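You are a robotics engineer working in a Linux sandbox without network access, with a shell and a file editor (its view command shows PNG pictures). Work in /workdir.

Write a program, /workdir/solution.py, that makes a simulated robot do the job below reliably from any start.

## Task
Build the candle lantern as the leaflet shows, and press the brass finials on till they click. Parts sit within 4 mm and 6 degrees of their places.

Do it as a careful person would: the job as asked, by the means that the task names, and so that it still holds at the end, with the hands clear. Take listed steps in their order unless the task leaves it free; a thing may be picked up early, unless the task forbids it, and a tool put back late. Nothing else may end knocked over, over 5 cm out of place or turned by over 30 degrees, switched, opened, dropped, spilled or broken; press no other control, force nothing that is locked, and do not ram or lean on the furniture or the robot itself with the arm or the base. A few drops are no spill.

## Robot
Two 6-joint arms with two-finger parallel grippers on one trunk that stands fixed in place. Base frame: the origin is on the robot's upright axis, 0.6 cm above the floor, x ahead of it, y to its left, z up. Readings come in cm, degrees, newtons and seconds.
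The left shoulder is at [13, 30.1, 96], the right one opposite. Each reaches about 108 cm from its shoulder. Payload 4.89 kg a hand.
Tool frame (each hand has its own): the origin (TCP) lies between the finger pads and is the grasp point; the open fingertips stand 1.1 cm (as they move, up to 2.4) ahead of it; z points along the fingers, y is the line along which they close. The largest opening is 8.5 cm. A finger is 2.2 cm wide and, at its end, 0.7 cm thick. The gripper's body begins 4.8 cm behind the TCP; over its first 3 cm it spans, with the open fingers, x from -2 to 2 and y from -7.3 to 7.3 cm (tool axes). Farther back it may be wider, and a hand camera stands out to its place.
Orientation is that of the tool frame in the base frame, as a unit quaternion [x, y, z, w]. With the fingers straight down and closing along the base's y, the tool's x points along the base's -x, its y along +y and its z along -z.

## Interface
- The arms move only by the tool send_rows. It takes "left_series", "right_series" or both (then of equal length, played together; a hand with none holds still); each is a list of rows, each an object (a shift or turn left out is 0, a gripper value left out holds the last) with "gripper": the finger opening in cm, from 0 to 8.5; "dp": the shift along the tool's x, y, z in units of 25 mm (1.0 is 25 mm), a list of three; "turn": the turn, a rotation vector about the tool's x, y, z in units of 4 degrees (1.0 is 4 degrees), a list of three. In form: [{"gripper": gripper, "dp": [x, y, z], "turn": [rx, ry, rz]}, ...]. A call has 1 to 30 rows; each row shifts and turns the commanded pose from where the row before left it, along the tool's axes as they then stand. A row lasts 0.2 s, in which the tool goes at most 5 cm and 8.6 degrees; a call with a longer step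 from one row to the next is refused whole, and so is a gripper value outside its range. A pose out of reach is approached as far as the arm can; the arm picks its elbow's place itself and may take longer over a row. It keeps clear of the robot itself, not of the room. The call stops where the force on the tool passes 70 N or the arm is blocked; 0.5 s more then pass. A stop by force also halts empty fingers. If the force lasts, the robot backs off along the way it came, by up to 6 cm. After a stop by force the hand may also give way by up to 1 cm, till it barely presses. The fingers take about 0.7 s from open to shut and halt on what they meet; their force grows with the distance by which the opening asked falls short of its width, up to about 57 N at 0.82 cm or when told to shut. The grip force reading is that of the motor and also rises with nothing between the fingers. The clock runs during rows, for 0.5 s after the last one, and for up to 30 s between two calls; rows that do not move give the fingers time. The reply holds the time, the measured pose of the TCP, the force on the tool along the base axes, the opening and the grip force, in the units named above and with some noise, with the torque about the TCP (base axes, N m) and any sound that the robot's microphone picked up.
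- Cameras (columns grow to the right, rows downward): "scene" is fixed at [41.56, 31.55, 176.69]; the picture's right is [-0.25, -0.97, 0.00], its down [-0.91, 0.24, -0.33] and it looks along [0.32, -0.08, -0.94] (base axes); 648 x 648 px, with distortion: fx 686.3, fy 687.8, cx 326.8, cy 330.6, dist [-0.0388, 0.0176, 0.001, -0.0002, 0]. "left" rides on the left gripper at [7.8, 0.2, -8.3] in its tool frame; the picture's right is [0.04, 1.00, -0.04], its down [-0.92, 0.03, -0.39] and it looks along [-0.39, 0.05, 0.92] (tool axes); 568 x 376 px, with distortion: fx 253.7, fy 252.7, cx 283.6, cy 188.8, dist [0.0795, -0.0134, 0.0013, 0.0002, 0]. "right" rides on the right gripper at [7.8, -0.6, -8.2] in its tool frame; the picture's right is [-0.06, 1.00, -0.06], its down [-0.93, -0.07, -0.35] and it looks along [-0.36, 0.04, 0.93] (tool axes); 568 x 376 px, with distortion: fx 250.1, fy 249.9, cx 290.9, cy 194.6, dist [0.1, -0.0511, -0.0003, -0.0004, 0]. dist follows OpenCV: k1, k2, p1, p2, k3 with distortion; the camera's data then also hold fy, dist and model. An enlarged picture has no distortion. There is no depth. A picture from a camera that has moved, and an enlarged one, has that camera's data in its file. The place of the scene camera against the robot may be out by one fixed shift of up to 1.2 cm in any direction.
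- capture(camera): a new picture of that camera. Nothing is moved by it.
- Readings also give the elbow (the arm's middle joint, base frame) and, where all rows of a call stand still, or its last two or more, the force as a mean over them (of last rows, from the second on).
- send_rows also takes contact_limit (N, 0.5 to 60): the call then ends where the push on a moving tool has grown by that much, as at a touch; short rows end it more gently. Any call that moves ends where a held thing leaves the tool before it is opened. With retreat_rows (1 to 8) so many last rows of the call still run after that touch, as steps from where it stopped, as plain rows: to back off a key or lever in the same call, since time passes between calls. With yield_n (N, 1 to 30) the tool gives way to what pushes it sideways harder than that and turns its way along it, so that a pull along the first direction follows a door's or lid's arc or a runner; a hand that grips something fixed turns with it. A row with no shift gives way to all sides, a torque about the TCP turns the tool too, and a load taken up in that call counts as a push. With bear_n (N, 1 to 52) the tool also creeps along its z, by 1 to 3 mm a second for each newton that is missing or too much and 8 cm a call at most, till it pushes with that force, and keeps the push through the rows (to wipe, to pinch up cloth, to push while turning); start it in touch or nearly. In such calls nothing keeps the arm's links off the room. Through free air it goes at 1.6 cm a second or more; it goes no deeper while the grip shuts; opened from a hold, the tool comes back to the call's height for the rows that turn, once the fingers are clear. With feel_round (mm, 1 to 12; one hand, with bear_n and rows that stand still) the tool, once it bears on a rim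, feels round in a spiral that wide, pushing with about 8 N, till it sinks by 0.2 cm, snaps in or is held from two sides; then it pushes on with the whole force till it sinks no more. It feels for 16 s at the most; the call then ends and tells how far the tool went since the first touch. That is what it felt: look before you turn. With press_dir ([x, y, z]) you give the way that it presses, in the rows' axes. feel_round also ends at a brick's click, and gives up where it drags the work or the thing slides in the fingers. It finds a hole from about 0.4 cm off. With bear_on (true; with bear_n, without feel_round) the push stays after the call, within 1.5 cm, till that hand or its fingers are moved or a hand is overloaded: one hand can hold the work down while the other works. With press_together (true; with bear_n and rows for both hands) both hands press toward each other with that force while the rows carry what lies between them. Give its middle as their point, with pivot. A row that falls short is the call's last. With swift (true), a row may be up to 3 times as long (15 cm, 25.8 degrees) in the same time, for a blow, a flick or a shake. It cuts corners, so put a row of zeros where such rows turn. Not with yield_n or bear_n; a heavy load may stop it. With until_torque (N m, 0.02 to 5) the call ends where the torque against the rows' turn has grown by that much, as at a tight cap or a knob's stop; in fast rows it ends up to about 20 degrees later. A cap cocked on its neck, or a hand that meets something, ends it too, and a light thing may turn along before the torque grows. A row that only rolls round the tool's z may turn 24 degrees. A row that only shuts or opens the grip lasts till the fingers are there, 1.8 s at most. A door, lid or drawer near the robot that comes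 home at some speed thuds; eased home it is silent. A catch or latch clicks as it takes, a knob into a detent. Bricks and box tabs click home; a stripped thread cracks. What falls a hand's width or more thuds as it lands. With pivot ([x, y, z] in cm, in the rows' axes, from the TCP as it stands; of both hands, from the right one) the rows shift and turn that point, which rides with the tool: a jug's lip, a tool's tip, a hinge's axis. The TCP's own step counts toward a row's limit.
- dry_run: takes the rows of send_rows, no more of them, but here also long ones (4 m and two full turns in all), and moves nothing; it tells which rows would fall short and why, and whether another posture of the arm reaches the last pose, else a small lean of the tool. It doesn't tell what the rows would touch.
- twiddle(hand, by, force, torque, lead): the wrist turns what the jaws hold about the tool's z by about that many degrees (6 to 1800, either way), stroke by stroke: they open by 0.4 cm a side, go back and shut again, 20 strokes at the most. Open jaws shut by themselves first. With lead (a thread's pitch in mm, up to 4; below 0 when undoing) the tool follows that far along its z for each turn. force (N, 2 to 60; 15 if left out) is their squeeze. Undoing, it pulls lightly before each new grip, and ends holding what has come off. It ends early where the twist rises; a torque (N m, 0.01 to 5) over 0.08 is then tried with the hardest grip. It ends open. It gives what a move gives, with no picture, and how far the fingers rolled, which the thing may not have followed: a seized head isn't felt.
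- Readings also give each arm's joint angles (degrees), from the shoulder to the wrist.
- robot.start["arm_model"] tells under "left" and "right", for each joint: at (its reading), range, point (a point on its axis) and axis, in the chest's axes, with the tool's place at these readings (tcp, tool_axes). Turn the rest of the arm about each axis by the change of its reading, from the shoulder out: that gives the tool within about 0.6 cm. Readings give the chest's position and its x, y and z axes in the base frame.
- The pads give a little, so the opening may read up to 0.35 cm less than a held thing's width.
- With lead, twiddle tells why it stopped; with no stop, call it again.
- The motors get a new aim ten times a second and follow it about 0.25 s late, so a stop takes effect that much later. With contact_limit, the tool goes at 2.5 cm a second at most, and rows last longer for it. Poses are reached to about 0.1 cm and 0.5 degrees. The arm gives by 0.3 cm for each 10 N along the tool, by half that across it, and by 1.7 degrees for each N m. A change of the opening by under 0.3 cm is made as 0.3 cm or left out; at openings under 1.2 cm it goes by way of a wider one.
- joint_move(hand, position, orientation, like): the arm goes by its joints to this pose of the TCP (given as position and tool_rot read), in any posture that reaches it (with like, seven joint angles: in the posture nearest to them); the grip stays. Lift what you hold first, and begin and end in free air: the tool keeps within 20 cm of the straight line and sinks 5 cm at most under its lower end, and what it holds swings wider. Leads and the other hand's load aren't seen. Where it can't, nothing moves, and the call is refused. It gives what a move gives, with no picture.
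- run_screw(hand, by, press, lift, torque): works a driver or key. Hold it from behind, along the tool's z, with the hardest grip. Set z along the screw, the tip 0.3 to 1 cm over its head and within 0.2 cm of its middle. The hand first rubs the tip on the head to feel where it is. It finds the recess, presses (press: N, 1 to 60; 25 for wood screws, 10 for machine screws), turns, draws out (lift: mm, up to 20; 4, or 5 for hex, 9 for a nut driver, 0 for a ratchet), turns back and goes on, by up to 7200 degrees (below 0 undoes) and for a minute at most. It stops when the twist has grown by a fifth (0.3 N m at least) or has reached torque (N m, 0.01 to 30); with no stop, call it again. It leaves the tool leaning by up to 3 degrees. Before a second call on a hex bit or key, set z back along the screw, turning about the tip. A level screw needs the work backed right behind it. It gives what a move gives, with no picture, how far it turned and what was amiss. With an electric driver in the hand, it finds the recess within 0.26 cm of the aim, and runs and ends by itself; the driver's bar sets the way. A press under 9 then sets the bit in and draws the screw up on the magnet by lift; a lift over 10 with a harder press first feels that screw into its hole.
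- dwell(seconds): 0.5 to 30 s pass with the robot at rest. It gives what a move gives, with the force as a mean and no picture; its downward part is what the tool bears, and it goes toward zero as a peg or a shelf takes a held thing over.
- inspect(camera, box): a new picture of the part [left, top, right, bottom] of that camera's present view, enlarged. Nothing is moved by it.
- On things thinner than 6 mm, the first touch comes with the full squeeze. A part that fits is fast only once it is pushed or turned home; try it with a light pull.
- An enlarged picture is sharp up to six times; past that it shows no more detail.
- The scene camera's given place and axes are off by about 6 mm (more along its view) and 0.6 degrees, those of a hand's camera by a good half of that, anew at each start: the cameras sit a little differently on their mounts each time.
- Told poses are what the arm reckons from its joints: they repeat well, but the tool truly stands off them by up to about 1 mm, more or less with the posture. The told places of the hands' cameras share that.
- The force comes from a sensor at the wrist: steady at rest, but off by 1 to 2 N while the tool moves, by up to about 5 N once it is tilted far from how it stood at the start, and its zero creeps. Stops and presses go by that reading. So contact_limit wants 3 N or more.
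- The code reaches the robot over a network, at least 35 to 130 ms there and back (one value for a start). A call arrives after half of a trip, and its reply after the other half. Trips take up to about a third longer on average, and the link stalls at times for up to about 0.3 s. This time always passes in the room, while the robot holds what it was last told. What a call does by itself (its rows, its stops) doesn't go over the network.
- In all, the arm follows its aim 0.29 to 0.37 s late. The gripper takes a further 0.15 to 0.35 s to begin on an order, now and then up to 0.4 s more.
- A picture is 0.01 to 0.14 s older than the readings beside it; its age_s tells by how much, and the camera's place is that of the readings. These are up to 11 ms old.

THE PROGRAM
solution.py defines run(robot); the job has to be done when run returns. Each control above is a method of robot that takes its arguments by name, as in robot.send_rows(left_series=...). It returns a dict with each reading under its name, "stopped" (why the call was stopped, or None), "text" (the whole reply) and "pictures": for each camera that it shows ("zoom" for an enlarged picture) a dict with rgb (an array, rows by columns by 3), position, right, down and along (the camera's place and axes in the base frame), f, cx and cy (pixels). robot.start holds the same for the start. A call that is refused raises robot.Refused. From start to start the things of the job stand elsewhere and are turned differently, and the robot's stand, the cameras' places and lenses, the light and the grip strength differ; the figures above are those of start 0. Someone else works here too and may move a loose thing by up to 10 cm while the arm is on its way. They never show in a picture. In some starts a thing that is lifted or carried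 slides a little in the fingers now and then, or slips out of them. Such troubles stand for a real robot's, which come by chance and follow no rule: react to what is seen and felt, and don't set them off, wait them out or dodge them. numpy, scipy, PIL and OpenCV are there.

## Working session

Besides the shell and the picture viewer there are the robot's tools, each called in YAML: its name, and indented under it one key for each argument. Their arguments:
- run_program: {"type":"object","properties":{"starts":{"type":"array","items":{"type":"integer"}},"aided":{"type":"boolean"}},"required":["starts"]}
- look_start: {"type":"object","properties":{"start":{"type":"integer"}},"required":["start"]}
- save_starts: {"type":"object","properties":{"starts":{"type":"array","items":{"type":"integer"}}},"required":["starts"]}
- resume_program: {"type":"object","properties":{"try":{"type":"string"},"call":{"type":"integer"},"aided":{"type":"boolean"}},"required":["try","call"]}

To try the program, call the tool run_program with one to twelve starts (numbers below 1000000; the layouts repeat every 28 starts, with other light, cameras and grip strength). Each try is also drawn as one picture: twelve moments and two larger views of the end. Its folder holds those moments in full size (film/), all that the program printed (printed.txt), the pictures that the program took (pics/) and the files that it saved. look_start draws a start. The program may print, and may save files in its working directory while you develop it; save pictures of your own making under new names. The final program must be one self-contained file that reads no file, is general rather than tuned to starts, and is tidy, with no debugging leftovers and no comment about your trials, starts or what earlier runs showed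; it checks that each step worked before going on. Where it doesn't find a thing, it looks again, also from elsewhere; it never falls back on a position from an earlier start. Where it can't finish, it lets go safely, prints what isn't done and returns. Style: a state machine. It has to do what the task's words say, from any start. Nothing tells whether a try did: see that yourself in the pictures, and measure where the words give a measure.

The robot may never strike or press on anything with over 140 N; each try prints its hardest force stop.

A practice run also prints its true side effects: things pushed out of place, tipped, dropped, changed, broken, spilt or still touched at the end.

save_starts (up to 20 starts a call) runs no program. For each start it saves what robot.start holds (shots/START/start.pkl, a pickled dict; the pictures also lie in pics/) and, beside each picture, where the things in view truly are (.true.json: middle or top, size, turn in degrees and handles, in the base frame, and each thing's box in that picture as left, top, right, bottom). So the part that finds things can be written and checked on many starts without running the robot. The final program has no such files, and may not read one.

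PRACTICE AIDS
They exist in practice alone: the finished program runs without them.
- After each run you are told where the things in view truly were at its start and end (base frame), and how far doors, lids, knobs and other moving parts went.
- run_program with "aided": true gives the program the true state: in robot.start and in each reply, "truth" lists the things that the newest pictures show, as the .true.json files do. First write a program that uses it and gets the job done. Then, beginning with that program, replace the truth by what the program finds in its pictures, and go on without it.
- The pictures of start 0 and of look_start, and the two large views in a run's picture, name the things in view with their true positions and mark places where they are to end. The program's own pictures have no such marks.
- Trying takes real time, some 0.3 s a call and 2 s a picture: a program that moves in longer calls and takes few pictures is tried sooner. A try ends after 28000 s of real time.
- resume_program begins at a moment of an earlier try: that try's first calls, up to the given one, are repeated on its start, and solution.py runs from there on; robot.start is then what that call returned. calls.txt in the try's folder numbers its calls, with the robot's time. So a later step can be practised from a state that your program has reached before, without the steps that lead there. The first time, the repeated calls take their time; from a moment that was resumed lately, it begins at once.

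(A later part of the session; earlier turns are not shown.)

```bash
cd /workdir && cat src/40_cell.py src/50_setup.py
```

```text
# ---------------------------------------------------------------- the workplace: looking and moving in it

@functools.cache
def link(length, radius, overhang):
    return Solid([(rod(-overhang * EZ, (length + overhang) * EZ, radius), "")], spacing=5)


@functools.cache
def probes(solid):
    """Points about 0.8 cm apart that stand for a solid in tests of clearance."""
    points = np.vstack([solid.edges[solid.edges[:, 12] > 0, :3], solid.skin[:, :3]])
    corners = solid.vertices[np.unique(np.rint(solid.vertices / 0.2), axis=0, return_index=True)[1]]
    return np.vstack([corners, points[np.unique(np.rint(points / 0.8), axis=0, return_index=True)[1]]])


def distances(points, things, within):
    """Each point's distance from the nearest of the things, up to within."""
    return np.min([t.solid.distance(apply(inv(t.T), points), within) for t in things], axis=0).clip(None, within)


def clearance(points, radii, things, within=1.5):
    """The least distance between some balls and some things, up to within."""
    least = within
    for thing in things:
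        near = np.linalg.norm(points - thing.middle, axis=1) - radii < thing.solid.radius + least
        if near.any():
            size = np.broadcast_to(radii, len(points))[near]
            distances = thing.solid.distance(apply(inv(thing.T), points[near]), size + max(least, 0))
            least = min(least, (distances - size).min())
    return float(least)


class Cell:
    """The robot, its cameras and what is known of the things around it."""

    LINK_RADII = (6.5, 6.5, 5.0, 5.5, 5.5)

    def __init__(self, robot):
        self.robot = robot
        self.arms = {name: Arm(robot, name) for name in HANDS}
        self.lenses = robot.start["pictures"]
        self.mounts = {name: inv(arm.at) @ camera_pose(self.lenses[name]) for name, arm in self.arms.items()}
        self.corrections = {name: np.eye(4) for name in self.lenses}
        self.mat_tints = {}
        self.onlookers = ()    # the cameras that were calibrated from afar
        self.random = np.random.default_rng(0)
        self.kit = Kit()
        self.mat = None        # frame on the mat, under the base as first found; x points to the leaflet
        self.ground = []       # the desk and the mat
        self.peaks = np.zeros((0, 3))  # points of tall things beside the mat
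        self.fields = []       # distances to the holders and to the clutter on the desk
        self.fixtures = []     # the leaflet and the posts' rack
        self.built = []        # the base and the parts that are in it
        self.loose = []        # the parts still to go in
        self.misgrips = []     # the tool poses at which the fingers lately failed to take a part

    @property
    def base(self):
        return self.built[0]

    @property
    def table(self):
        return self.mat[2, 3]

    def things(self, but=None):
        return [t for t in self.fixtures + self.built + self.loose if t is not but]

    def other(self, arm):
        return self.arms["left" if arm.name == "right" else "right"]

    # -- the robot's own body

    def hand(self, arm):
        """The fingers as they stand, and what they hold."""
        held = [] if arm.load is None else [arm.load.at(arm.at @ arm.load.T)]
        return [Thing(fingers(round(min(arm.width, 8.5), 1)), arm.at, fuzz=0.08)] + held

    def body(self, arm):
        """The arm and its hand as they stand."""
        things = self.hand(arm) + [Thing(link(14, 4.6, 0), arm.at @ pose(-24.5 * EZ)),
                                   Thing(link(3, 2.6, 0), arm.at @ self.mounts[arm.name] @ pose(-4 * EZ))]
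        joints = arm.kin.frames(arm.joints)[1]
        for a, b, radius in zip(joints, joints[1:], self.LINK_RADII):
            things.append(Thing(link(round(np.linalg.norm(b - a)), radius, 6), pose(a, turn_onto(EZ, b - a))))
        return things

    def balls(self, arm, T):
        """Balls that cover the arm and the hand camera, from the gripper's body back."""
        points = [apply(T, [-13.5 * EZ, -17 * EZ, -20.5 * EZ, -26 * EZ, (5, 0, -11.3),
                            apply(self.mounts[arm.name], -1.5 * EZ)])]
        radii = [4.4, 4.6, 5.0, 5.5, 1.5, 2.7]
        joints = arm.kin.frames(arm.kin.joints(T))[1]
        for a, b, radius in zip(joints, joints[1:], self.LINK_RADII):
            points.append(np.linspace(a, b, math.ceil(np.linalg.norm(b - a) / 5) + 1))
            radii += [radius] * len(points[-1])
        return np.vstack(points), np.array(radii)

    def hand_room(self, T, width, things, within=1.5):
        """How far the fingers stay clear of the things and the fields at tool pose T."""
        hand = Thing(fingers(round(width, 1)), T)
        least = self.part_room(hand, things, within)
        near = [apply(t.T, probes(t.solid)) for t in things
                if t.kind in self.kit.solids and np.linalg.norm(t.middle - T[:3, 3]) < t.solid.radius + 9]
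        return clearance(np.vstack(near), 0.0, [hand], least) if near else least

    def part_room(self, part, things, within=1.5):
        points = apply(part.T, probes(part.solid))
        return min([clearance(points, 0.0, things, within)] + [f.distance(points).min() for f in self.fields])

    def arm_room(self, arm, T, things, within=1.5):
        """How far the arm and its camera stay clear of the things, the ground and the fields at tool pose T."""
        if not arm.kin.allows(arm.kin.joints(T)):
            return -np.inf
        centres, radii = self.balls(arm, T)
        return min([clearance(centres, radii + 0.3, things + self.ground, within)]
                   + [(f.distance(centres) - radii).min() for f in self.fields])

    def room(self, arm, T, width, things, load=None, within=1.5):
        """How far the arm, its fingers and its load (a thing in the tool frame) stay clear at tool pose T."""
        least = self.arm_room(arm, T, things, within)
        if least > -np.inf:
            least = self.hand_room(T, width, things + self.ground, least)
            if load is not None:
                least = self.part_room(load.at(T @ load.T), things + self.ground, least)
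        return least

    def trespass(self, arm, T):
        """How far the arm, at tool poses T, reaches into the space beside the mat, where tall things may stand."""
        x, y, z = np.moveaxis(apply(inv(self.mat), arm.kin.outposts(T)), -1, 0)
        return (np.min([x - DESK[0][0], abs(y) - FLANK, TALLEST - z], axis=0).max(0) + max(self.LINK_RADII)).clip(0)

    def bulk(self, arm, T, extra=3):
        """The arm with its tool at T, thicker than it is by so much."""
        joints = np.vstack([arm.kin.frames(arm.kin.joints(T))[1], T[:3, 3]])
        return [Thing(link(round(np.linalg.norm(b - a)), radius + extra, 5 + extra), pose(a, turn_onto(EZ, b - a)))
                for a, b, radius in zip(joints, joints[1:], self.LINK_RADII + (8.0,))]

    def obstacles(self, arm, extra=3):
        return self.things() + self.bulk(self.other(arm), self.other(arm).at, extra)

    # -- moving

    def route(self, arm, A, B, width, things, load=None, snug=0.2):
        """The rows of a free way from A to B: up, across and down. None if there is none."""
        def free(path, least):
            return all(self.room(arm, T, width, things, load, max(least, 0) + 0.1) >= least for T in path)

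        tight = [min(self.room(arm, T, width, things, load) - 0.12, snug) for T in (A, B)]
        low, high = sorted((A[2, 3], B[2, 3]))
        heights = [max(low, self.table + 13)] + [max(high, self.table + 13) + rise for rise in (0, 3, 6, 10, 14, 19)]
        for (spare, pull), height in itertools.product(((2, 0), (2, 10), (1, 0), (1, 12), (1, 25)), heights):
            up, down = (arm.climb(T, max(height - T[2, 3], 0)) for T in (A, B))
            if not free([up[-1], down[-1]], spare):
                continue
            across = arm.swing(up[-1], down[-1], pull)
            if (free(across[2::4], spare) and free(thinned([up[-1]] + across, 2.2), spare)
                    and free(up[1:], tight[0]) and free(down[1:], tight[1])):
                legs = (thinned(up, 2.5)[:len(up) - 1], across, thinned(down[::-1], 2.5)[:len(down) - 1])
                return [T for leg in legs for T in leg + leg[-1:]]
        return None

    def travel(self, arm, T, opening=8.5):
        """Takes the hand to pose T through free air; empty fingers go to the opening once they are clear."""
        for extra, snug in ((3, 0.2), (3, -0.05), (-1, -0.05)):
            path = self.route(arm, arm.aim, T, min(arm.width, opening), self.obstacles(arm, extra), arm.load, snug)
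            if path:
                break
        else:
            raise Setback(f"the {arm.name} hand has no free way")
        clear = int(np.argmax([min(P[2, 3], self.table + 22) for P in path]))
        stopped = arm.follow(path + [T], None if arm.load else opening, clear)
        arm.aim = arm.at.copy()
        if "blocked" in str(stopped):  # something unseen may stand under the arm
            centres, radii = self.balls(arm, arm.at)
            beside = abs(apply(inv(self.mat), centres)[:, 1]) > FLANK
            self.peaks = np.vstack([self.peaks, (centres - np.outer(radii, EZ))[beside]])
        if stopped:
            raise Setback(stopped)

    def vantage(self, arm, target, distance, direction=EZ, near=None):
        """A free tool pose whose camera sees the target from that far, as nearly as it can from that direction."""
        mount, options = self.mounts[arm.name], []
        outward = heading(target - arm.kin.origin)
        near = arm.joints if near is None else near
        for lean, side, roll in itertools.product((0, 12, 24, 36, 48), (0, -40, 40, -80, 80), range(-120, 121, 30)):
            R = tool_down(outward + roll, lean, outward + side)
            T = pose(target - R @ apply(mount, distance * EZ), R)
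            q = arm.kin.joints(T)
            if arm.kin.allows(q, 6, 24) and (lean or not side):
                options.append((angle_between(-R @ mount[:3, 2], direction) + 0.06 * abs(q - near)[3:].sum(), T))
        for _, T in sorted(options, key=lambda option: option[0]):
            if self.room(arm, T, 8.5, self.things(), within=2.5) >= 2.5:
                return T
        return None

    def watch_poses(self, arm):
        """Where an idle hand can wait: before the desk's edge and to its own side, with the lantern in view."""
        mount, target = self.mounts[arm.name], self.mat[:3, 3] + 8 * EZ
        for distance, aside in itertools.chain(itertools.product((54, 64, 76), (42, 32, 52)),
                                               itertools.product((76, 90, 100), (64, 52, 76))):
            toward = heading(self.mat[:3, 0]) - arm.kin.side * aside
            R = tool_down(toward, 55 + distance / 8 - angle_between(mount[:3, 2], EZ), toward)
            T = pose(target - R @ apply(mount, distance * EZ), R)
            if arm.kin.strain(T) < np.inf and arm.kin.side * (T[:3, 3] - arm.kin.origin) @ self.mat[:3, 1] < 40:
                yield T

    def park(self, arm, work=()):
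        """Has a hand wait where it is out of the way of the other, which is going to the poses of its work."""
        other = self.other(arm)
        swept = [self.balls(other, T) for W in [other.at, *work]
                 for T in other.climb(W, max(self.table + 30 - W[2, 3], 0))[::4]]
        centres, radii = (np.concatenate(part) for part in zip(*swept))
        places = [T for T in self.watch_poses(arm) if clearance(centres, radii, self.bulk(arm, T), 3) >= 3]
        if not places:
            raise Setback(f"the {arm.name} hand has no place to wait")
        if all(gap(arm.at, T)[0] > 3 for T in places[:6]):
            self.travel(arm, places[0])

    def take_up(self, arm, work):
        """Makes this the working arm."""
        self.park(self.other(arm), work)

    def go(self, arm, T, opening=8.5):
        self.take_up(arm, [T])
        self.travel(arm, T, opening)

    # -- looking

    def look(self, camera, points=None, margin=1.0):
        """An enlarged picture that holds the points with a margin, or all that the camera sees."""
        lens = self.lenses[camera]
        full = np.array(lens["rgb"].shape[1::-1], float)
        low, high = np.zeros(2), full
        if points is not None:
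            T = self.arms[camera].at @ self.mounts[camera] if camera in self.arms else camera_pose(lens)
            p = apply(inv(T @ self.corrections[camera]), points)
            depth = np.maximum(p[:, 2:], 1.0)
            xy = np.vstack([(p[:, :2] - margin) / depth, (p[:, :2] + margin) / depth]).clip(-1.2, 1.2)
            pixels = (xy * lens["f"] + (lens["cx"], lens["cy"])).clip(0, full)
            size = full * np.clip((np.ptp(pixels, axis=0) / full).max(), 1 / 6, 1)
            low = ((pixels.min(0) + pixels.max(0) - size) / 2).clip(0, full - size)
            high = low + size
        reply = self.robot.inspect(camera=camera, box=np.rint([*low, *high]).astype(int).tolist())
        view = View(reply["pictures"]["zoom"], camera, self.corrections[camera], self.mat_tints.get(camera))
        for arm in self.arms.values():
            view.screens += self.hand(arm) if arm.name == camera else self.body(arm)
        LOG.view(self, view)  #DEV
        return view

    def patch(self, x, y, height=8.0):
        """The corners of a space above the mat."""
        return apply(self.mat, block(x, y, (0, height)))


def outline(things):
    return np.vstack([apply(t.T, t.solid.vertices) for t in things])


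# ---------------------------------------------------------------- finding the base, calibrating the cameras

DESK_HEIGHT = 77.0  # only where the search for the base begins; the cameras measure the true height
DESK = (-42, 70), (-120, 120)  # ranges of x and y about the base within which the arms keep above the desk


def ring_candidates(view, height):
    """Places at this height where a bright ring lies on a darker ground, the likeliest first."""
    step, corner = 0.2, np.array([45.0, -45.0])
    grid = np.mgrid[0:375, 0:700].transpose(1, 2, 0) * step + corner
    pixels = view.project(np.dstack([grid, np.full(grid.shape[:2], height)]))
    green = np.log(sample(cv2.GaussianBlur(view.rgb[..., 1].astype(np.float32), (0, 0), 0.6), pixels) + 10)
    bright = cv2.dilate(green, np.ones((3, 3)))

    def at(image, radius, angle):
        return np.roll(image, np.rint(-radius / step * np.array([math.cos(angle), math.sin(angle)])).astype(int), (0, 1))

    score = sum((at(bright, 2.65, a) - np.maximum(at(bright, 1.7, a), at(bright, 3.6, a))).clip(-0.3, 0.3)
                for a in np.arange(24) * math.pi / 12)
    score = cv2.GaussianBlur(score, (0, 0), 1)
    peaks = np.argwhere((score == ndimage.maximum_filter(score, 15)) & (score > 1.5))
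    peaks = sorted(peaks, key=lambda peak: -score[tuple(peak)])[:3]
    return [np.r_[grid[tuple(peak)], height] for peak in peaks]


def find_base(view, kit, height):
    """The bare base in a view, by its brass ring and its sockets; its upper face is near the given height."""
    grey = view.rgb.mean(2, dtype=np.float32)
    sockets = np.vstack([square(0.4, 0, a * kit.pitch, b * kit.pitch) for a, b in QUADRANTS])
    for ring in ring_candidates(view, height + kit.ring_height):
        poses = [pose(ring - kit.ring_height * EZ, rot(EZ, yaw)) for yaw in range(-45, 45, 2)]
        dark = sample(grey, view.project(np.array([apply(T, sockets) for T in poses])), 255).mean(1)
        base = Thing(kit.solids["base"], poses[dark.argmin()], "base", rest=UPRIGHT)
        if fit_by_sight(base, view):
            return base
    return None


def fit_by_sight(base, view):
    """Fits the base to one view, with most play along the line of sight."""
    sight = base.T[:3, 3] - view.T[:3, 3]
    frame = pose(base.T[:3, 3], turn_onto(EZ, sight))
    play = Play([base], (1, 1, 0.06 * np.linalg.norm(sight)), 2.5, frame)
    fit([(base, view)], [play], [], (1.2, 0.5, 0.2))
    support, count = edge_support(base, [view], [])
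    return support > 0.7 and count > 100


def sight_pads(cell, arm):
    """Corrects the place of a hand's camera by its picture of the finger pads."""
    marks = Thing(pads(arm.width), arm.at)
    view = cell.look(arm.name, outline([marks]))
    view.screens = []
    fit([(marks, view)], [Play([view], 0.5, 0.1)], [], (1.2, 0.5, 0.2))
    if edge_support(marks, [view], [])[0] < 0.45:
        return []
    cell.corrections[arm.name] = inv(view.told) @ view.T
    return [(marks, view)]


def slab(cell, x, y, z):
    return Thing(Solid([(block(x, y, z), "")], spacing=20), cell.mat)


def set_base(cell, base):
    """Takes the base as standing level there, and the mat's frame from it."""
    base.T = pose(base.T[:3, 3], rot(EZ, heading(base.T[:3, 0])))
    cell.built = [base]
    cell.mat = shifted(base.T, -cell.kit.base_height * EZ)
    cell.ground = [slab(cell, *DESK, (-40, 0))]


def first_sight(cell):
    """Finds the base roughly; if the scene camera does not show it, the hands draw back and look too."""
    for attempt in range(3):
        for camera in ("scene",) + HANDS:
            view = cell.look(camera)
            base = find_base(view, cell.kit, DESK_HEIGHT + cell.kit.base_height)
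            if base is not None:
                sight = base.T[:3, 3] - view.T[:3, 3]
                base.T = shifted(base.T, sight * (DESK_HEIGHT + cell.kit.base_height - base.T[2, 3]) / sight[2])
                return set_base(cell, base)
        for arm in cell.arms.values():
            side = arm.kin.side
            T = pose((45 + 8 * attempt, 15 + side * (42 - 10 * attempt), 112), tool_down(-25 * side, 25, -25 * side))
            arm.follow(arm.swing(arm.aim, T) + [T])
    raise Setback("the lantern's base was not found")


def learn_tint(cell, view):
    """Notes the colour in which this camera shows the mat around the base."""
    points = apply(cell.mat, np.array([(x, y, 0) for x in np.arange(-13, 7, 0.5) for y in np.arange(-13, 13, 0.5)]))
    points = points[view.shows(view.project(points)) & ~view.hidden(points, [Thing(cell.base.solid, cell.base.T, fuzz=1)])]
    rgb = sample(cv2.blur(view.rgb, (3, 3)), view.project(points)[None])[0]
    tint, white = tints(rgb), whitened(rgb)
    telling = ~white & (tint[:, 2] > np.median(tint[:, 2]) - 0.4) | (tint[:, 2] == tint[:, 2].min())
    similar = (abs(tint[:, None, :2] - tint[:, :2]).max(2) < 0.02) & telling
    mat = similar[similar.sum(1).argmax()]
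    cell.mat_tints[view.camera] = np.float32([*np.median(tint[mat, :2], 0), np.percentile(tint[mat | white, 2], 75)])


def calibrate(cell, attempt):
    """Measures the base's place, the parts' scale and the true places of all three cameras."""
    arm = min(cell.arms.values(), key=lambda a: np.linalg.norm(cell.mat[:3, 3] - a.kin.origin) - 5 * a.kin.side)
    pairs, views, poses = [], [], []
    for direction in ((-0.3, 0, 1), (-0.4, -0.6, 1), (-0.2, 0.6, 1), (-0.9, 0, 1), (-0.6, 0.3, 1)):
        T = cell.vantage(arm, cell.base.T[:3, 3], 32, cell.mat[:3, :3] @ rot(EZ, wrap(35 * attempt, 120)) @ direction)
        if T is None:
            continue
        cell.go(arm, shifted(T, max(cell.table + 19 - T[2, 3], 0) * EZ))
        pairs += sight_pads(cell, arm)
        view = cell.look(arm.name, outline(cell.built), 2 if views else 5)
        base = find_base(view, cell.kit, cell.base.T[2, 3])
        if base is not None:
            views.append(view)
            poses.append(inv(view.T) @ base.T)
            set_base(cell, base)
        if len(views) >= 3 and pairs:
            break
    else:
        raise Setback("the hand camera did not show the base and the fingers")
    every = views + [view for _, view in pairs]
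    for view in every:
        view.T = view.told @ cell.corrections[arm.name]
    rows = np.vstack([np.column_stack([np.eye(3), -v.T[:3, :3] @ T[:3, 3]]) for v, T in zip(views, poses)])
    *place, scale = np.linalg.lstsq(rows, np.concatenate([v.T[:3, 3] for v in views]), rcond=None)[0]
    base = cell.base.at(pose(place, cell.base.T[:3, :3]))
    for reach in (0.5, 0.25, 0.15, 0.15):
        base.solid = Kit(scale).solids["base"]
        growth = Growth(base, 0.02)
        plays = [Play([base], 0.5, (0, 0, 1)), Play(every, 0.3, 0.5), growth]
        fit(pairs + [(base, view) for view in views], plays, [], (reach,))
        scale *= growth.factor
    cell.kit = Kit(scale)
    base.solid = cell.kit.solids["base"]
    if min(edge_support(base, [view], [])[0] for view in views) < 0.7:
        raise Setback("the views of the base do not agree")
    cell.corrections[arm.name] = inv(views[0].told) @ views[0].T
    set_base(cell, base)
    learn_tint(cell, views[0])
    return arm


def calibrate_onlooker(cell, camera):
    """Corrects another camera's place by its picture of the measured base."""
    pairs = sight_pads(cell, cell.arms[camera]) if camera in cell.arms else []
    view = cell.look(camera, outline([cell.base]), 3)
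    every = [view] + [v for _, v in pairs]
    play = Play(every, 0.1, 0.7, pairs[0][0].T) if pairs else Play(every, 1.0, 0.7)
    fit([(cell.base, view)], [play], [], (3.5, 1.2, 0.4))
    fit(pairs + [(cell.base, view)], [play], [], (0.25, 0.15))
    support, count = edge_support(cell.base, [view], [])
    if support < 0.6 or count < 80:
        return False
    cell.corrections[camera] = inv(view.told) @ view.T
    learn_tint(cell, view)
    return True
```

```bash
cd /workdir && cat src/60_survey.py
```

```text
# ---------------------------------------------------------------- finding the parts

# A way to rest: the ranges of the turn about y, of the tilt about x that follows it, and of the lowest point's height.
Rest = collections.namedtuple("Rest", "turns tilts lifts", defaults=((0, 0),) * 3)
UPRIGHT, LYING, ANYHOW = Rest(), Rest(tilts=(90, 90)), Rest((-90, 90), (0, 130), (-MAT_THICKNESS, 14))
SLAT_RESTS = [UPRIGHT, Rest(tilts=(35, 90), lifts=(0, 2.2)), Rest(tilts=(0, 40), lifts=(0, 1)),
              Rest((90, 90), (0, 90), (0, 1))]
RESTS = dict(base=[UPRIGHT], rack=[UPRIGHT], teal=SLAT_RESTS, red=SLAT_RESTS,
             top=[Rest(lifts=(0, 1)), Rest(tilts=(-25, 25), lifts=(0, 1)), Rest(tilts=(-140, 140))],
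             candle=[UPRIGHT, LYING, Rest(tilts=(0, 90), lifts=(0, 3.2))],
             post=[Rest(lifts=(0.3, 0.5)), LYING, UPRIGHT, Rest(tilts=(30, 130), lifts=(0, 2.5))],
             finial=[Rest(tilts=(83, 90)), UPRIGHT, Rest(tilts=(60, 120), lifts=(0, 2.5))])
SEARCH_ORDER = (("base",), ("top",), ("candle",), ("post",), ("rack",), SLATS, ("finial",))

# Where to search, in the mat's frame: the ranges of x and y, and the height of the ground.
GROUNDS = (((-23, 10), (-37, 37), 0.0), ((-26, 24), (-54, 54), -MAT_THICKNESS), ((-12, 9), (-11, 11), 2.3))

# For each colour of the parts: what speaks for or against it, and the widest patch that the parts can make.
LIKES = dict(wood=(dict(wood=1, desk=0.4, mat=-1), 24), wax=(dict(wax=1, pine=0.3, mat=-0.3, desk=-1), 8),
             grey=(dict(grey=1, wax=0.5, mat=-0.3, pine=-0.8, desk=-1), 5.5), pine=(dict(pine=1, mat=-1, desk=-1), 16),
             teal=(dict(teal=1, mat=-1, desk=-1), 11), red=(dict(red=1, mat=-1, desk=-1), 11),
             brass=(dict(brass=1, pine=0.1, desk=-0.2, mat=-1), 5))


def spins(axis, degrees):
    return Rotation.from_rotvec(np.outer(degrees, axis), degrees=True).as_matrix()


def liking(view, colour, ground):
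    """From 100 where a pixel shows a part's colour down to -100 where it shows the bare ground."""
    if colour not in LIKES:
        return np.full(view.rgb.shape[:2], 32, np.int8)
    weights, widest = LIKES[colour]
    value = sum(100 * weights.get(name, -0.25) * view.share(name) for name in PALETTE)
    value *= 1 - view.glare * (colour in PALE)
    radius = widest / 2 * view.f * max(-view.T[2, 2], 0.3) / max(view.T[2, 3] - ground - 8, 5)
    patches = (cv2.blur(view.share(colour), (5, 5)) > 0.4).astype(np.uint8)
    cores = cv2.distanceTransform(patches, cv2.DIST_L2, 3) > radius
    wide = cv2.distanceTransform((~cores).astype(np.uint8), cv2.DIST_L2, 3) < 1.3 * radius
    return np.int8(np.where(wide, np.minimum(value, 0), value))


class Survey:
    """Explains the colours in several views by things, and searches for further things in what is left."""

    def __init__(self, cell, views, known):
        self.cell, self.views = cell, views
        self.liking = functools.cache(lambda view, colour: liking(view, colour, cell.table))
        self.begin(known)

    def begin(self, known):
        self.known = []
        self.depths = [np.where(view.screened, 0, 1e3).astype(np.float32) for view in self.views]
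        self.claims = [np.zeros_like(depth) for depth in self.depths]
        for thing in known:
            self.claim(thing)

    def claim(self, thing):
        self.known.append(thing)
        for view, depths, claims in zip(self.views, self.depths, self.claims):
            for window, depth, colour in view.draw(thing):
                front = depth < depths[window]
                depths[window][front] = depth[front]
                claims[window][front] = self.liking(view, colour)[window][front].clip(0) / 100

    def gains(self, colour):
        """For each view, how much better than by the known things its pixels are explained by this colour."""
        return [self.liking(view, colour) / np.float32(100) - claims for view, claims in zip(self.views, self.claims)]

    def likeliest(self, things):
        """Of some things in exact poses, the one whose edges show best, if they show well. It is claimed."""
        support = functools.partial(fitness, views=self.views, scenery=self.known)
        things = sorted(things, key=support)[-4:]
        for thing in things:
            fit([(thing, view) for view in self.views], [Play([thing], (0.1, 0.1, 0.4), 2)], self.known, (0.5, 0.2))
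        best = max(things, key=support, default=None)
        LOG.say('likeliest', *[(support(t), self.colour_support(t)) for t in things])  #DEV
        if best is None or support(best) < 0.7:
            return []
        self.claim(best)
        return [best]

    def complete(self, wanted):
        """Finds as many as it can of the wanted kinds, trying their usual ways of resting first."""
        given, found = list(self.known), []
        searches = [(kinds, RESTS[kinds[0]][choice], ground)
                    for choice, ground, kinds in itertools.product(range(len(SLAT_RESTS)), GROUNDS, SEARCH_ORDER)
                    if choice < len(RESTS[kinds[0]])]
        searches += [(kinds, ANYHOW, ground) for ground, kinds in itertools.product(GROUNDS[:0:-1], SEARCH_ORDER)
                     if len(RESTS[kinds[0]]) > 1]
        for kinds, rest, (*area, height) in searches:
            shunned = []
            if rest is not ANYHOW:
                rest = rest._replace(lifts=np.add(rest.lifts, height))
            while len(shunned) < 4:
                missing = collections.Counter(wanted) - collections.Counter(t.kind for t in found)
                guesses = self.guess([k for k in missing.elements() if k in kinds], rest, area, shunned)
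                if not guesses:
                    break
                for thing in guesses:
                    self.settle(thing)
                for thing in guesses:
                    (found if self.confirms(thing) else shunned).append(thing)
                self.begin(given + found)
        return found

    def guess(self, kinds, rest, area, shunned):
        """Claims the things of these kinds that the rack's sockets or the colours suggest."""
        guesses = []
        while kinds and (things := self.likeliest(self.racked(kinds[0]))):
            kinds.pop(0)
            guesses += things
        while kinds:
            kind = max(kinds, key=kinds.count)
            thing = self.search(kind, rest, area, shunned)
            if thing is None or self.colour_support(thing) < 0.2:
                kinds = [k for k in kinds if k != kind]
            else:
                kinds.remove(kind)
                guesses.append(thing)
                self.claim(thing)
        return guesses

    def racked(self, kind):
        """Yields posts as they would stand in the rack's free sockets, or racks as they would hold a standing post."""
        kit = self.cell.kit
        for thing, (a, b) in itertools.product(self.known, QUADRANTS):
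            x, y = a * (kit.rack_long - kit.rack_margin), b * (kit.rack_wide - kit.rack_margin)
            if (kind, thing.kind) == ("post", "rack"):
                post = Thing(kit.solids[kind], thing.T @ pose((x, y, kit.rack_height)), kind, rest=RESTS[kind][0])
                if clearance(post.middle[None], 0.0, self.known) > 0.5:
                    yield post
            for yaw in (0, 90) if (kind, thing.kind) == ("rack", "post") and thing.T[2, 2] > 0.99 else ():
                foot = pose(np.r_[thing.T[:2, 3], self.cell.table], rot(EZ, heading(thing.T[:3, 0]) + yaw))
                yield Thing(kit.solids[kind], foot @ pose((x, y, 0)), kind, rest=UPRIGHT)

    def search(self, kind, rest, area, shunned):
        """The thing of this kind, resting in this way, that explains most of what is left; or None."""
        solid, random = self.cell.kit.solids[kind], self.cell.random
        colour = solid.colours[0]
        gains = self.gains(colour)
        for (view, gain), thing in itertools.product(zip(self.views, gains), shunned):
            for window, depth, _ in view.draw(thing):
                gain[window][np.isfinite(depth) & (gain[window] > 0)] *= 0.8
        skin = random.permutation(solid.skin[solid.skin_colour == colour] - np.r_[solid.centre, 0, 0, 0])
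        corners = solid.vertices[ConvexHull(solid.vertices).vertices] - solid.centre

        def poses(tries):
            """Turns and middles for rows of x, y, lift, heading, tilt and turn."""
            R = Rotation.from_euler("ZXY", tries[:, 3:], degrees=True).as_matrix()
            return R, tries[:, :3] + np.outer(self.cell.table - (R[:, 2] @ corners.T).min(1), EZ)

        low, high = np.array([(-1e3, 1e3), (-1e3, 1e3), rest.lifts, (-1e3, 1e3), rest.tilts, rest.turns]).T
        tries = random.uniform(low, high, (6000 if rest is ANYHOW else 2000, 6))
        R, middles = poses(tries)
        tallest = np.ptp(R[:, 2] @ corners.T, axis=1).max()
        seeds = self.seeds(gains, np.array([*area, np.add(rest.lifts, (0, tallest))]))
        if len(seeds) < 5:
            return None
        spots = np.einsum("nij,nj->ni", R, random.choice(skin, len(tries))[:, :3])
        tries[:, :3] += random.choice(seeds, len(tries)) - 0.7 * spots - middles
        strides = np.array([1, 1, 0.7, 60 / solid.radius, 25, 25])
        for size in np.geomspace(0.9, 0.05, 32 if rest is ANYHOW else 16):
            tries = tries.clip(low, high)
            gain = self.totals(gains, *poses(tries), skin[:round(36 / size ** 0.6)])
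            elite = tries[np.argsort(-gain)[:round(6 + 40 * size)]]
            steps = random.normal(size=(220, 6)) * strides * size * random.choice([0.3, 1], (220, 6))
            better, worse = elite[np.sort(random.integers(len(elite), size=(2, 80)), 0)]
            steps[:80] = 0.2 * steps[:80] + better - worse
            steps[:, 3] += 180 * (random.random(220) < 0.08)
            tries = np.vstack([elite, random.choice(elite, 220) + steps])
        (R,), (p,) = poses(tries[:1])
        return Thing(solid, pose(p - R @ solid.centre, R), kind, rest=rest)

    def seeds(self, gains, space):
        """Points within a space over the mat that show unexplained colour from most sides."""
        points = []
        for view, gain, depths in zip(self.views, gains, self.depths):
            pixels = self.cell.random.permutation(np.argwhere((gain > 0.5) & (depths > 0)))[:2500, ::-1]
            rays = np.column_stack([pixels - view.centre, np.full(len(pixels), view.f)]) @ view.T[:3, :3].T
            drop = self.cell.table + self.cell.random.uniform(*space[2], len(rays)) - view.T[2, 3]
            points.append(view.T[:3, 3] + rays * (drop / rays[:, 2])[:, None])
        points = np.vstack(points)
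        local = apply(inv(self.cell.mat), points)
        points = points[((local >= space[:, 0]) & (local <= space[:, 1])).all(1)][:30000]
        if not len(points):
            return points
        votes = sum(sample(gain * (depths > 0), view.project(points)[None])[0]
                    for view, gain, depths in zip(self.views, gains, self.depths))
        return points[votes >= min(np.percentile(votes, 75), 0.6 * votes.max())]

    def totals(self, maps, R, p, skin):
        """For poses R, p of some skin samples: the maps summed over what is seen of them."""
        total = np.zeros(len(p))
        R, skin = R.astype(np.float32).transpose(0, 2, 1), skin.astype(np.float32)
        points, normals = skin[:, :3] @ R + p[:, None].astype(np.float32), skin[:, 3:] @ R
        for view, depths, values in zip(self.views, self.depths, maps):
            T = view.T.astype(np.float32)
            rows = view.shows(view.project(p), -150)
            if rows.any():
                rays = points[rows] - T[:3, 3]
                local = rays @ T[:3, :3]
                pixels = local[..., :2] / local[..., 2:].clip(0.1) * view.f + view.centre.astype(np.float32)
                weight = (-np.einsum("nkd,nkd->nk", rays, normals[rows]) / np.linalg.norm(rays[:, :1], axis=2)).clip(0)
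                weight *= local[..., 2] < sample(depths, pixels, how=cv2.INTER_NEAREST) + 0.1
                total[rows] += (weight * sample(values, pixels)).sum(1)
        return total / len(skin)

    def colour_support(self, thing):
        """The share of what is seen of an unclaimed thing that has its colour and is not explained otherwise."""
        colour = thing.solid.colours[0]
        skin = thing.solid.skin[thing.solid.skin_colour == colour] - np.r_[thing.solid.centre, 0, 0, 0]
        telling = [np.float32(1 - view.glare * (colour in PALE)) for view in self.views]
        gain, area = (self.totals(maps, thing.T[None, :3, :3], thing.middle[None], skin)
                      for maps in (self.gains(colour), telling))
        return float(gain[0] / (area[0] + 0.01))

    def lookalikes(self, thing, rest):
        """The poses of a thing that its colour alone does not tell apart."""
        R, solid = thing.T[:3, :3], thing.solid
        if thing.kind == "finial":
            tilts = (45, 87, 125, 160) if rest is ANYHOW else (87,)
            turns = [R, np.eye(3)] + [rot(EZ, heading(R[:, 2]) + yaw) @ rot(EX, tilt)
                                      for yaw in range(0, 360, 45) for tilt in tilts]
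        elif thing.kind in SLATS and np.ptp(rest.tilts):
            turns = [R @ rot(EX, tilt) for tilt in (0, 12, -12, 24, -24)]
        else:
            yaws = dict(top=(0, 90), rack=(0, 90), post=(0, 30, 60) if R[2, 2] > 0.9 else (0, 180))
            turns = [rot(EZ, yaw) @ R for yaw in yaws.get(thing.kind, (0,))]
        for R in turns:
            T = pose(thing.middle - R @ solid.centre, R)
            lift = apply(T, solid.vertices)[:, 2].min() - self.cell.table
            yield Thing(solid, shifted(T, (np.clip(lift, *rest.lifts) - lift) * EZ), rest=rest)

    def settle(self, thing):
        """Fits a roughly placed thing by its edges, and returns how well. It is askew only if that fits far better."""
        views = [view for view in self.views if view.shows(view.project(thing.middle), -20)]
        others = [t for t in self.known if t is not thing]
        reaches = (min(0.3 + 0.1 * thing.solid.radius, 1.0), 0.4, 0.2)

        def best_of(trials):
            for trial in trials:
                fit([(trial, view) for view in views], [resting_play(trial)], others, reaches)
            return max(((fitness(trial, views, others), trial) for trial in trials), key=lambda result: result[0])

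        support, usual = best_of(list(self.lookalikes(thing, thing.rest)))
        thing.T = usual.T
        if 0.45 < support < 0.88 and thing.kind not in ("base", "rack"):
            better, askew = best_of([best_of(list(self.lookalikes(thing, ANYHOW)))[1]])
            LOG.say('  freer', thing.kind, support, better, sixD(inv(thing.T) @ askew.T))  #DEV
            if better > max(support + 0.06, 0.75):
                support, thing.T, thing.rest = better, askew.T, ANYHOW
        return support

    def confirms(self, thing):
        """Whether a thing has the right edges and colour, and room to be there. Only then it stays claimed."""
        self.begin([t for t in self.known if t is not thing])
        support, count = edge_support(thing, self.views, self.known)
        sunk = (clearance(thing.middle[None], 0.0, self.cell.fixtures[:1]) < 0.4 or thing.kind in SLATS
                and clearance(apply(thing.T, probes(thing.solid)), 0.0, self.cell.built) < -0.4)
        thing.dbg = (round(support, 2), count, round(self.colour_support(thing), 2), sunk)  #DEV
        if (support < least_support(self.cell, thing) or count < 25 or sunk
                or self.colour_support(thing) < (0.08 if support > 0.8 else 0.2)):
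            REJ.append((thing.kind, thing.dbg))  #DEV
            return False
        self.claim(thing)
        return True

    def adjust(self, things, cameras):
        """Brings the views of these cameras into line with all the things that were found, and fits those anew."""
        groups = [group for group in ([view for view in self.views if view.camera == c] for c in cameras) if group]
        plays = [resting_play(thing) for thing in things] + [Play(group, 0.15, 0.3) for group in groups]
        fit(list(itertools.product(things + [self.cell.base], self.views)), plays, self.known, (0.35, 0.25))
        leaflet = self.cell.fixtures[:1]
        fit(list(itertools.product(leaflet, self.views)), [Play(leaflet, 0.5, 1)], self.known, (1.0, 0.5, 0.3))
        for thing in things:
            self.settle(thing)
        self.begin(list(self.known))


REJ = []  #DEV
def resting_play(thing):
    tilt = min(0.4 + np.ptp(thing.rest.tilts) / 4, 12 if thing.rest is ANYHOW else 6)
    rise = min(0.04 + np.ptp(thing.rest.lifts) / 4, 0.4)
    return Play([thing], (0.5, 0.5, rise), (tilt, tilt, 12), pose(thing.middle))


def least_support(cell, thing):
    """How well a thing's edges have to show: the farther from the mat it is, the likelier it is something else."""
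    x, y, _ = apply(inv(cell.mat), thing.middle)
    return (0.9, 0.72, 0.62)[sum(xs[0] < x < xs[1] and ys[0] < y < ys[1] for xs, ys, _ in GROUNDS[:2])]


def lies_on_base(cell, part):
    return abs(apply(inv(cell.base.T) @ part.T, part.solid.vertices)[:, :2]).max(1).min() < cell.kit.base_half - 0.5


class Field:
    """Distances to whatever the views show of some evidence, in a grid over the mat.

    A cell counts as filled if it stands on filled cells, shows the evidence, and no view sees through it.
    Beyond the flank, it needs no evidence. All that lies under a known peak is filled, too.
    """

    def __init__(self, survey, evidence, space, step, least, flank=np.inf, peaks=()):
        self.back, self.corner, self.step = inv(survey.cell.mat), np.array(space)[:, 0], step
        xs, ys, zs = (np.arange(a, b, step) for a, b in space)
        floor = apply(survey.cell.mat, np.stack(np.meshgrid(xs, ys, [0], indexing="ij"), -1)[:, :, 0])
        shown, clear = np.zeros((2, len(xs), len(ys), len(zs)), np.uint8)
        for view, depths, mask in zip(survey.views, survey.depths, evidence):
            nearest, wider = cv2.erode(depths, np.ones((5, 5))), cv2.dilate(mask, np.ones((3, 3)))
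            for k, points in enumerate(floor + z * EZ for z in zs):
                pixels, depth = view.project(points), (points - view.T[:3, 3]) @ view.T[:3, 2]
                seen = (depth > 3) & (depth < sample(nearest, pixels, how=cv2.INTER_NEAREST))
                shown[..., k] += seen & (sample(mask, pixels) > 0)
                clear[..., k] += seen & (sample(wider, pixels) == 0)
        filled = ((shown > 0) | (abs(ys[:, None]) > flank)) & (3 * clear <= shown) & (zs < TALLEST)
        filled = ndimage.binary_opening(filled, np.ones((least, least, 1)))
        filled &= np.logical_and.accumulate(filled | (shown + clear == 0), axis=2)
        for cells in (np.rint((apply(self.back, points) - self.corner) / step).astype(int) for points in peaks):
            filled[tuple(cells[((cells >= 0) & (cells < filled.shape)).all(1)].T)] = True
        filled = np.logical_or.accumulate(filled[..., ::-1], axis=2)[..., ::-1]
        self.filled = filled  #DEV
        level = np.dstack([cv2.distanceTransform(np.uint8(~filled[..., k]), cv2.DIST_L2, 0) for k in range(len(zs))])
        cells = np.dstack([np.hypot(level, np.arange(len(zs)) - k).min(2) for k in range(len(zs) + 12)])
        self.distances = np.float32(step * (cells.clip(0, 50) - 0.5))

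    def distance(self, points):
        cells = (apply(self.back, points) - self.corner) / self.step
        cells[:, 2] = cells[:, 2].clip(0)
        return ndimage.map_coordinates(self.distances, cells.T, order=1, cval=9.0)


def tall_points(cell, views):
    """Points of whatever stands high beside the mat, from the parallax between views taken close together."""
    first, details = views[0], []
    for view in views:
        fine, coarse = (cv2.GaussianBlur(np.log(np.float32(view.rgb) + 25), (0, 0), size) for size in (1, 3))
        details.append(np.dstack([100 * (fine - coarse).clip(-0.06, 0.06), ~view.screened]))
    pixels = np.dstack(np.meshgrid(*(np.arange(0, size, 2) for size in first.rgb.shape[1::-1])))
    rays = np.dstack([(pixels - first.centre) / first.f, np.ones(pixels.shape[:2])]) @ first.T[:3, :3].T
    (within, elsewhere), found = np.full((2,) + pixels.shape[:2], np.inf), np.zeros_like(rays)
    for depth in 1 / np.linspace(1 / 300, 1 / 18, 80):
        points = first.T[:3, 3] + depth * rays
        shown = np.array([sample(detail, view.project(points)) for view, detail in zip(views, details)])
        seen = shown[..., 3].min(0) > 0.99
        misfit = cv2.blur(shown[..., :3].std(0).mean(2) * seen, (7, 7))
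        x, y, z = np.moveaxis(apply(inv(cell.mat), points), -1, 0)
        high = (abs(x) < 26) & (abs(y) > FLANK - 8) & (z > 8) & (z < TALLEST + 6)
        better = high & (z > 14) & (misfit < within) & ndimage.minimum_filter(seen, 3)
        within[better], found[better] = misfit[better], points[better]
        np.minimum(elsewhere, misfit, out=elsewhere, where=~high)
    tall_points.dbg = within, elsewhere, found  #DEV
    even = ndimage.morphological_gradient(found[..., 2], 3) < 2
    return found[ndimage.binary_opening(even & (1.7 * within + 0.25 < elsewhere), np.ones((3, 3)))]


def map_surroundings(survey, flank):
    """Fields for the small pine holders on the mat and for other things that stand near it."""
    holders, clutter = [], []
    for view, depths, claims in zip(survey.views, survey.depths, survey.claims):
        bare = cv2.erode(depths, np.ones((5, 5))) > 999
        size = view.f * max(-view.T[2, 2], 0.3) / (view.T[2, 3] - survey.cell.table)
        desk, shade = view.share("desk"), tints(cv2.blur(view.rgb, (5, 5)))[..., 2]
        ground = view.share("desk", "wood") * (shade > np.median(shade[desk >= 0.6 * desk.max()]) - 0.3)
        for window, depth, _ in view.draw(survey.cell.ground[-1]):
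            np.copyto(ground[window], view.share("desk", "wood", "mat", "pine")[window], where=np.isfinite(depth))
        for masks, mask, least in ((holders, bare & (view.share("pine", "brass") > 0.5), 0.25),
                                   (clutter, ground < 0.4, 1.6)):
            disc = cv2.getStructuringElement(cv2.MORPH_ELLIPSE, (round(least * size) | 1,) * 2)
            mask = cv2.morphologyEx((mask & (claims < 0.3)).astype(np.uint8), cv2.MORPH_OPEN, disc)
            masks.append(cv2.morphologyEx(mask, cv2.MORPH_CLOSE, disc))
    return [Field(survey, holders, ((-23, 10), (-37, 37), (0.3, 1.4)), 0.2, 1),
            Field(survey, clutter, ((-22, 30), (-76, 76), (0.6, TALLEST + 8)), 0.8, 3, flank,
                  [survey.cell.peaks + margin for margin in block((-1, 1), (-1, 1), (1,))])]


def measure_mat(survey):
    """The ranges of x and y over which the views show the mat's colour."""
    grid = np.stack(np.meshgrid(np.arange(-36, 24, 0.5), np.arange(-56, 56, 0.5), [0], indexing="ij"), -1)[:, :, 0]
    points = apply(survey.cell.mat, grid)
    votes = sum(sample((2 * view.share("mat") - 1) * (depths > 999), view.project(points))
                for view, depths in zip(survey.views, survey.depths))
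    mat = ndimage.binary_opening(votes > 0.2, np.ones((2, 2)))
    patches, _ = ndimage.label(ndimage.binary_closing(mat, np.ones((1, 23))))
    cells = grid[mat & (patches == np.bincount(patches[patches > 0]).argmax())]
    return np.percentile(cells[:, :2], (0.4, 99.6), axis=0).T


# ---------------------------------------------------------------- the leaflet

LEAFLET_SIZE, LEAFLET_LEAN = (42.0, 29.7), 30.0
TIER_PANELS = (((10.5, 19.5), (18.0, 25.0)), ((-19.5, -10.5), (9.0, 16.0)))  # steps 4 and 5, across and up the sheet


def find_leaflet(cell, views):
    """The sheet that leans behind the mat; x runs along its lower edge, y up its face. None if it is not seen."""
    width, height = LEAFLET_SIZE
    sheet = Solid([(block((-width / 2, width / 2), (0, height), (-0.2, 0)), "")], spacing=0.8)
    R, results = rot(EZ, -90) @ rot(EX, 90 - LEAFLET_LEAN), []
    for x, y in itertools.product((12, 16), (-4, 0, 4)):
        leaflet = Thing(sheet, cell.mat @ pose((x, y, 0.4 - MAT_THICKNESS), R), "leaflet")
        play = Play([leaflet], (2, 2, 0.4), (0, 1, 1), pose(leaflet.T[:3, 3], cell.mat[:3, :3]))
        fit([(leaflet, view) for view in views], [play], cell.built, (4, 1.5, 0.6, 0.3))
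        support, count = edge_support(leaflet, views, cell.built)
        results.append((support * count / (count + 40), leaflet))
    support, leaflet = max(results, key=lambda result: result[0])
    return leaflet if support > 0.45 else None


def read_tiers(leaflet, views):
    """The colours of the lower and the upper tier, from the slats that steps 4 and 5 add. None if unclear."""
    leads = []
    for across, up in TIER_PANELS:
        grid = np.stack(np.meshgrid(np.arange(*across, 0.1), np.arange(*up, 0.1), [0]), -1)[:, :, 0]
        total = 0.0
        for view in views:
            redness = tints(view.rgb)[..., 0] - view.mat_tint[0]
            marks = ((redness < -0.45) * 1.0 - (redness > 0.45)) * ~view.screened
            total += sample(marks.astype(np.float32), view.project(apply(leaflet.T, grid))).mean()
        leads.append(total)
    print("tiers", np.round(leads, 3))  #DEV
    if leads[0] * leads[1] >= 0 or abs(leads[0] - leads[1]) < 0.04:
        return None
    return ("teal", "red") if leads[0] > 0 else ("red", "teal")
```

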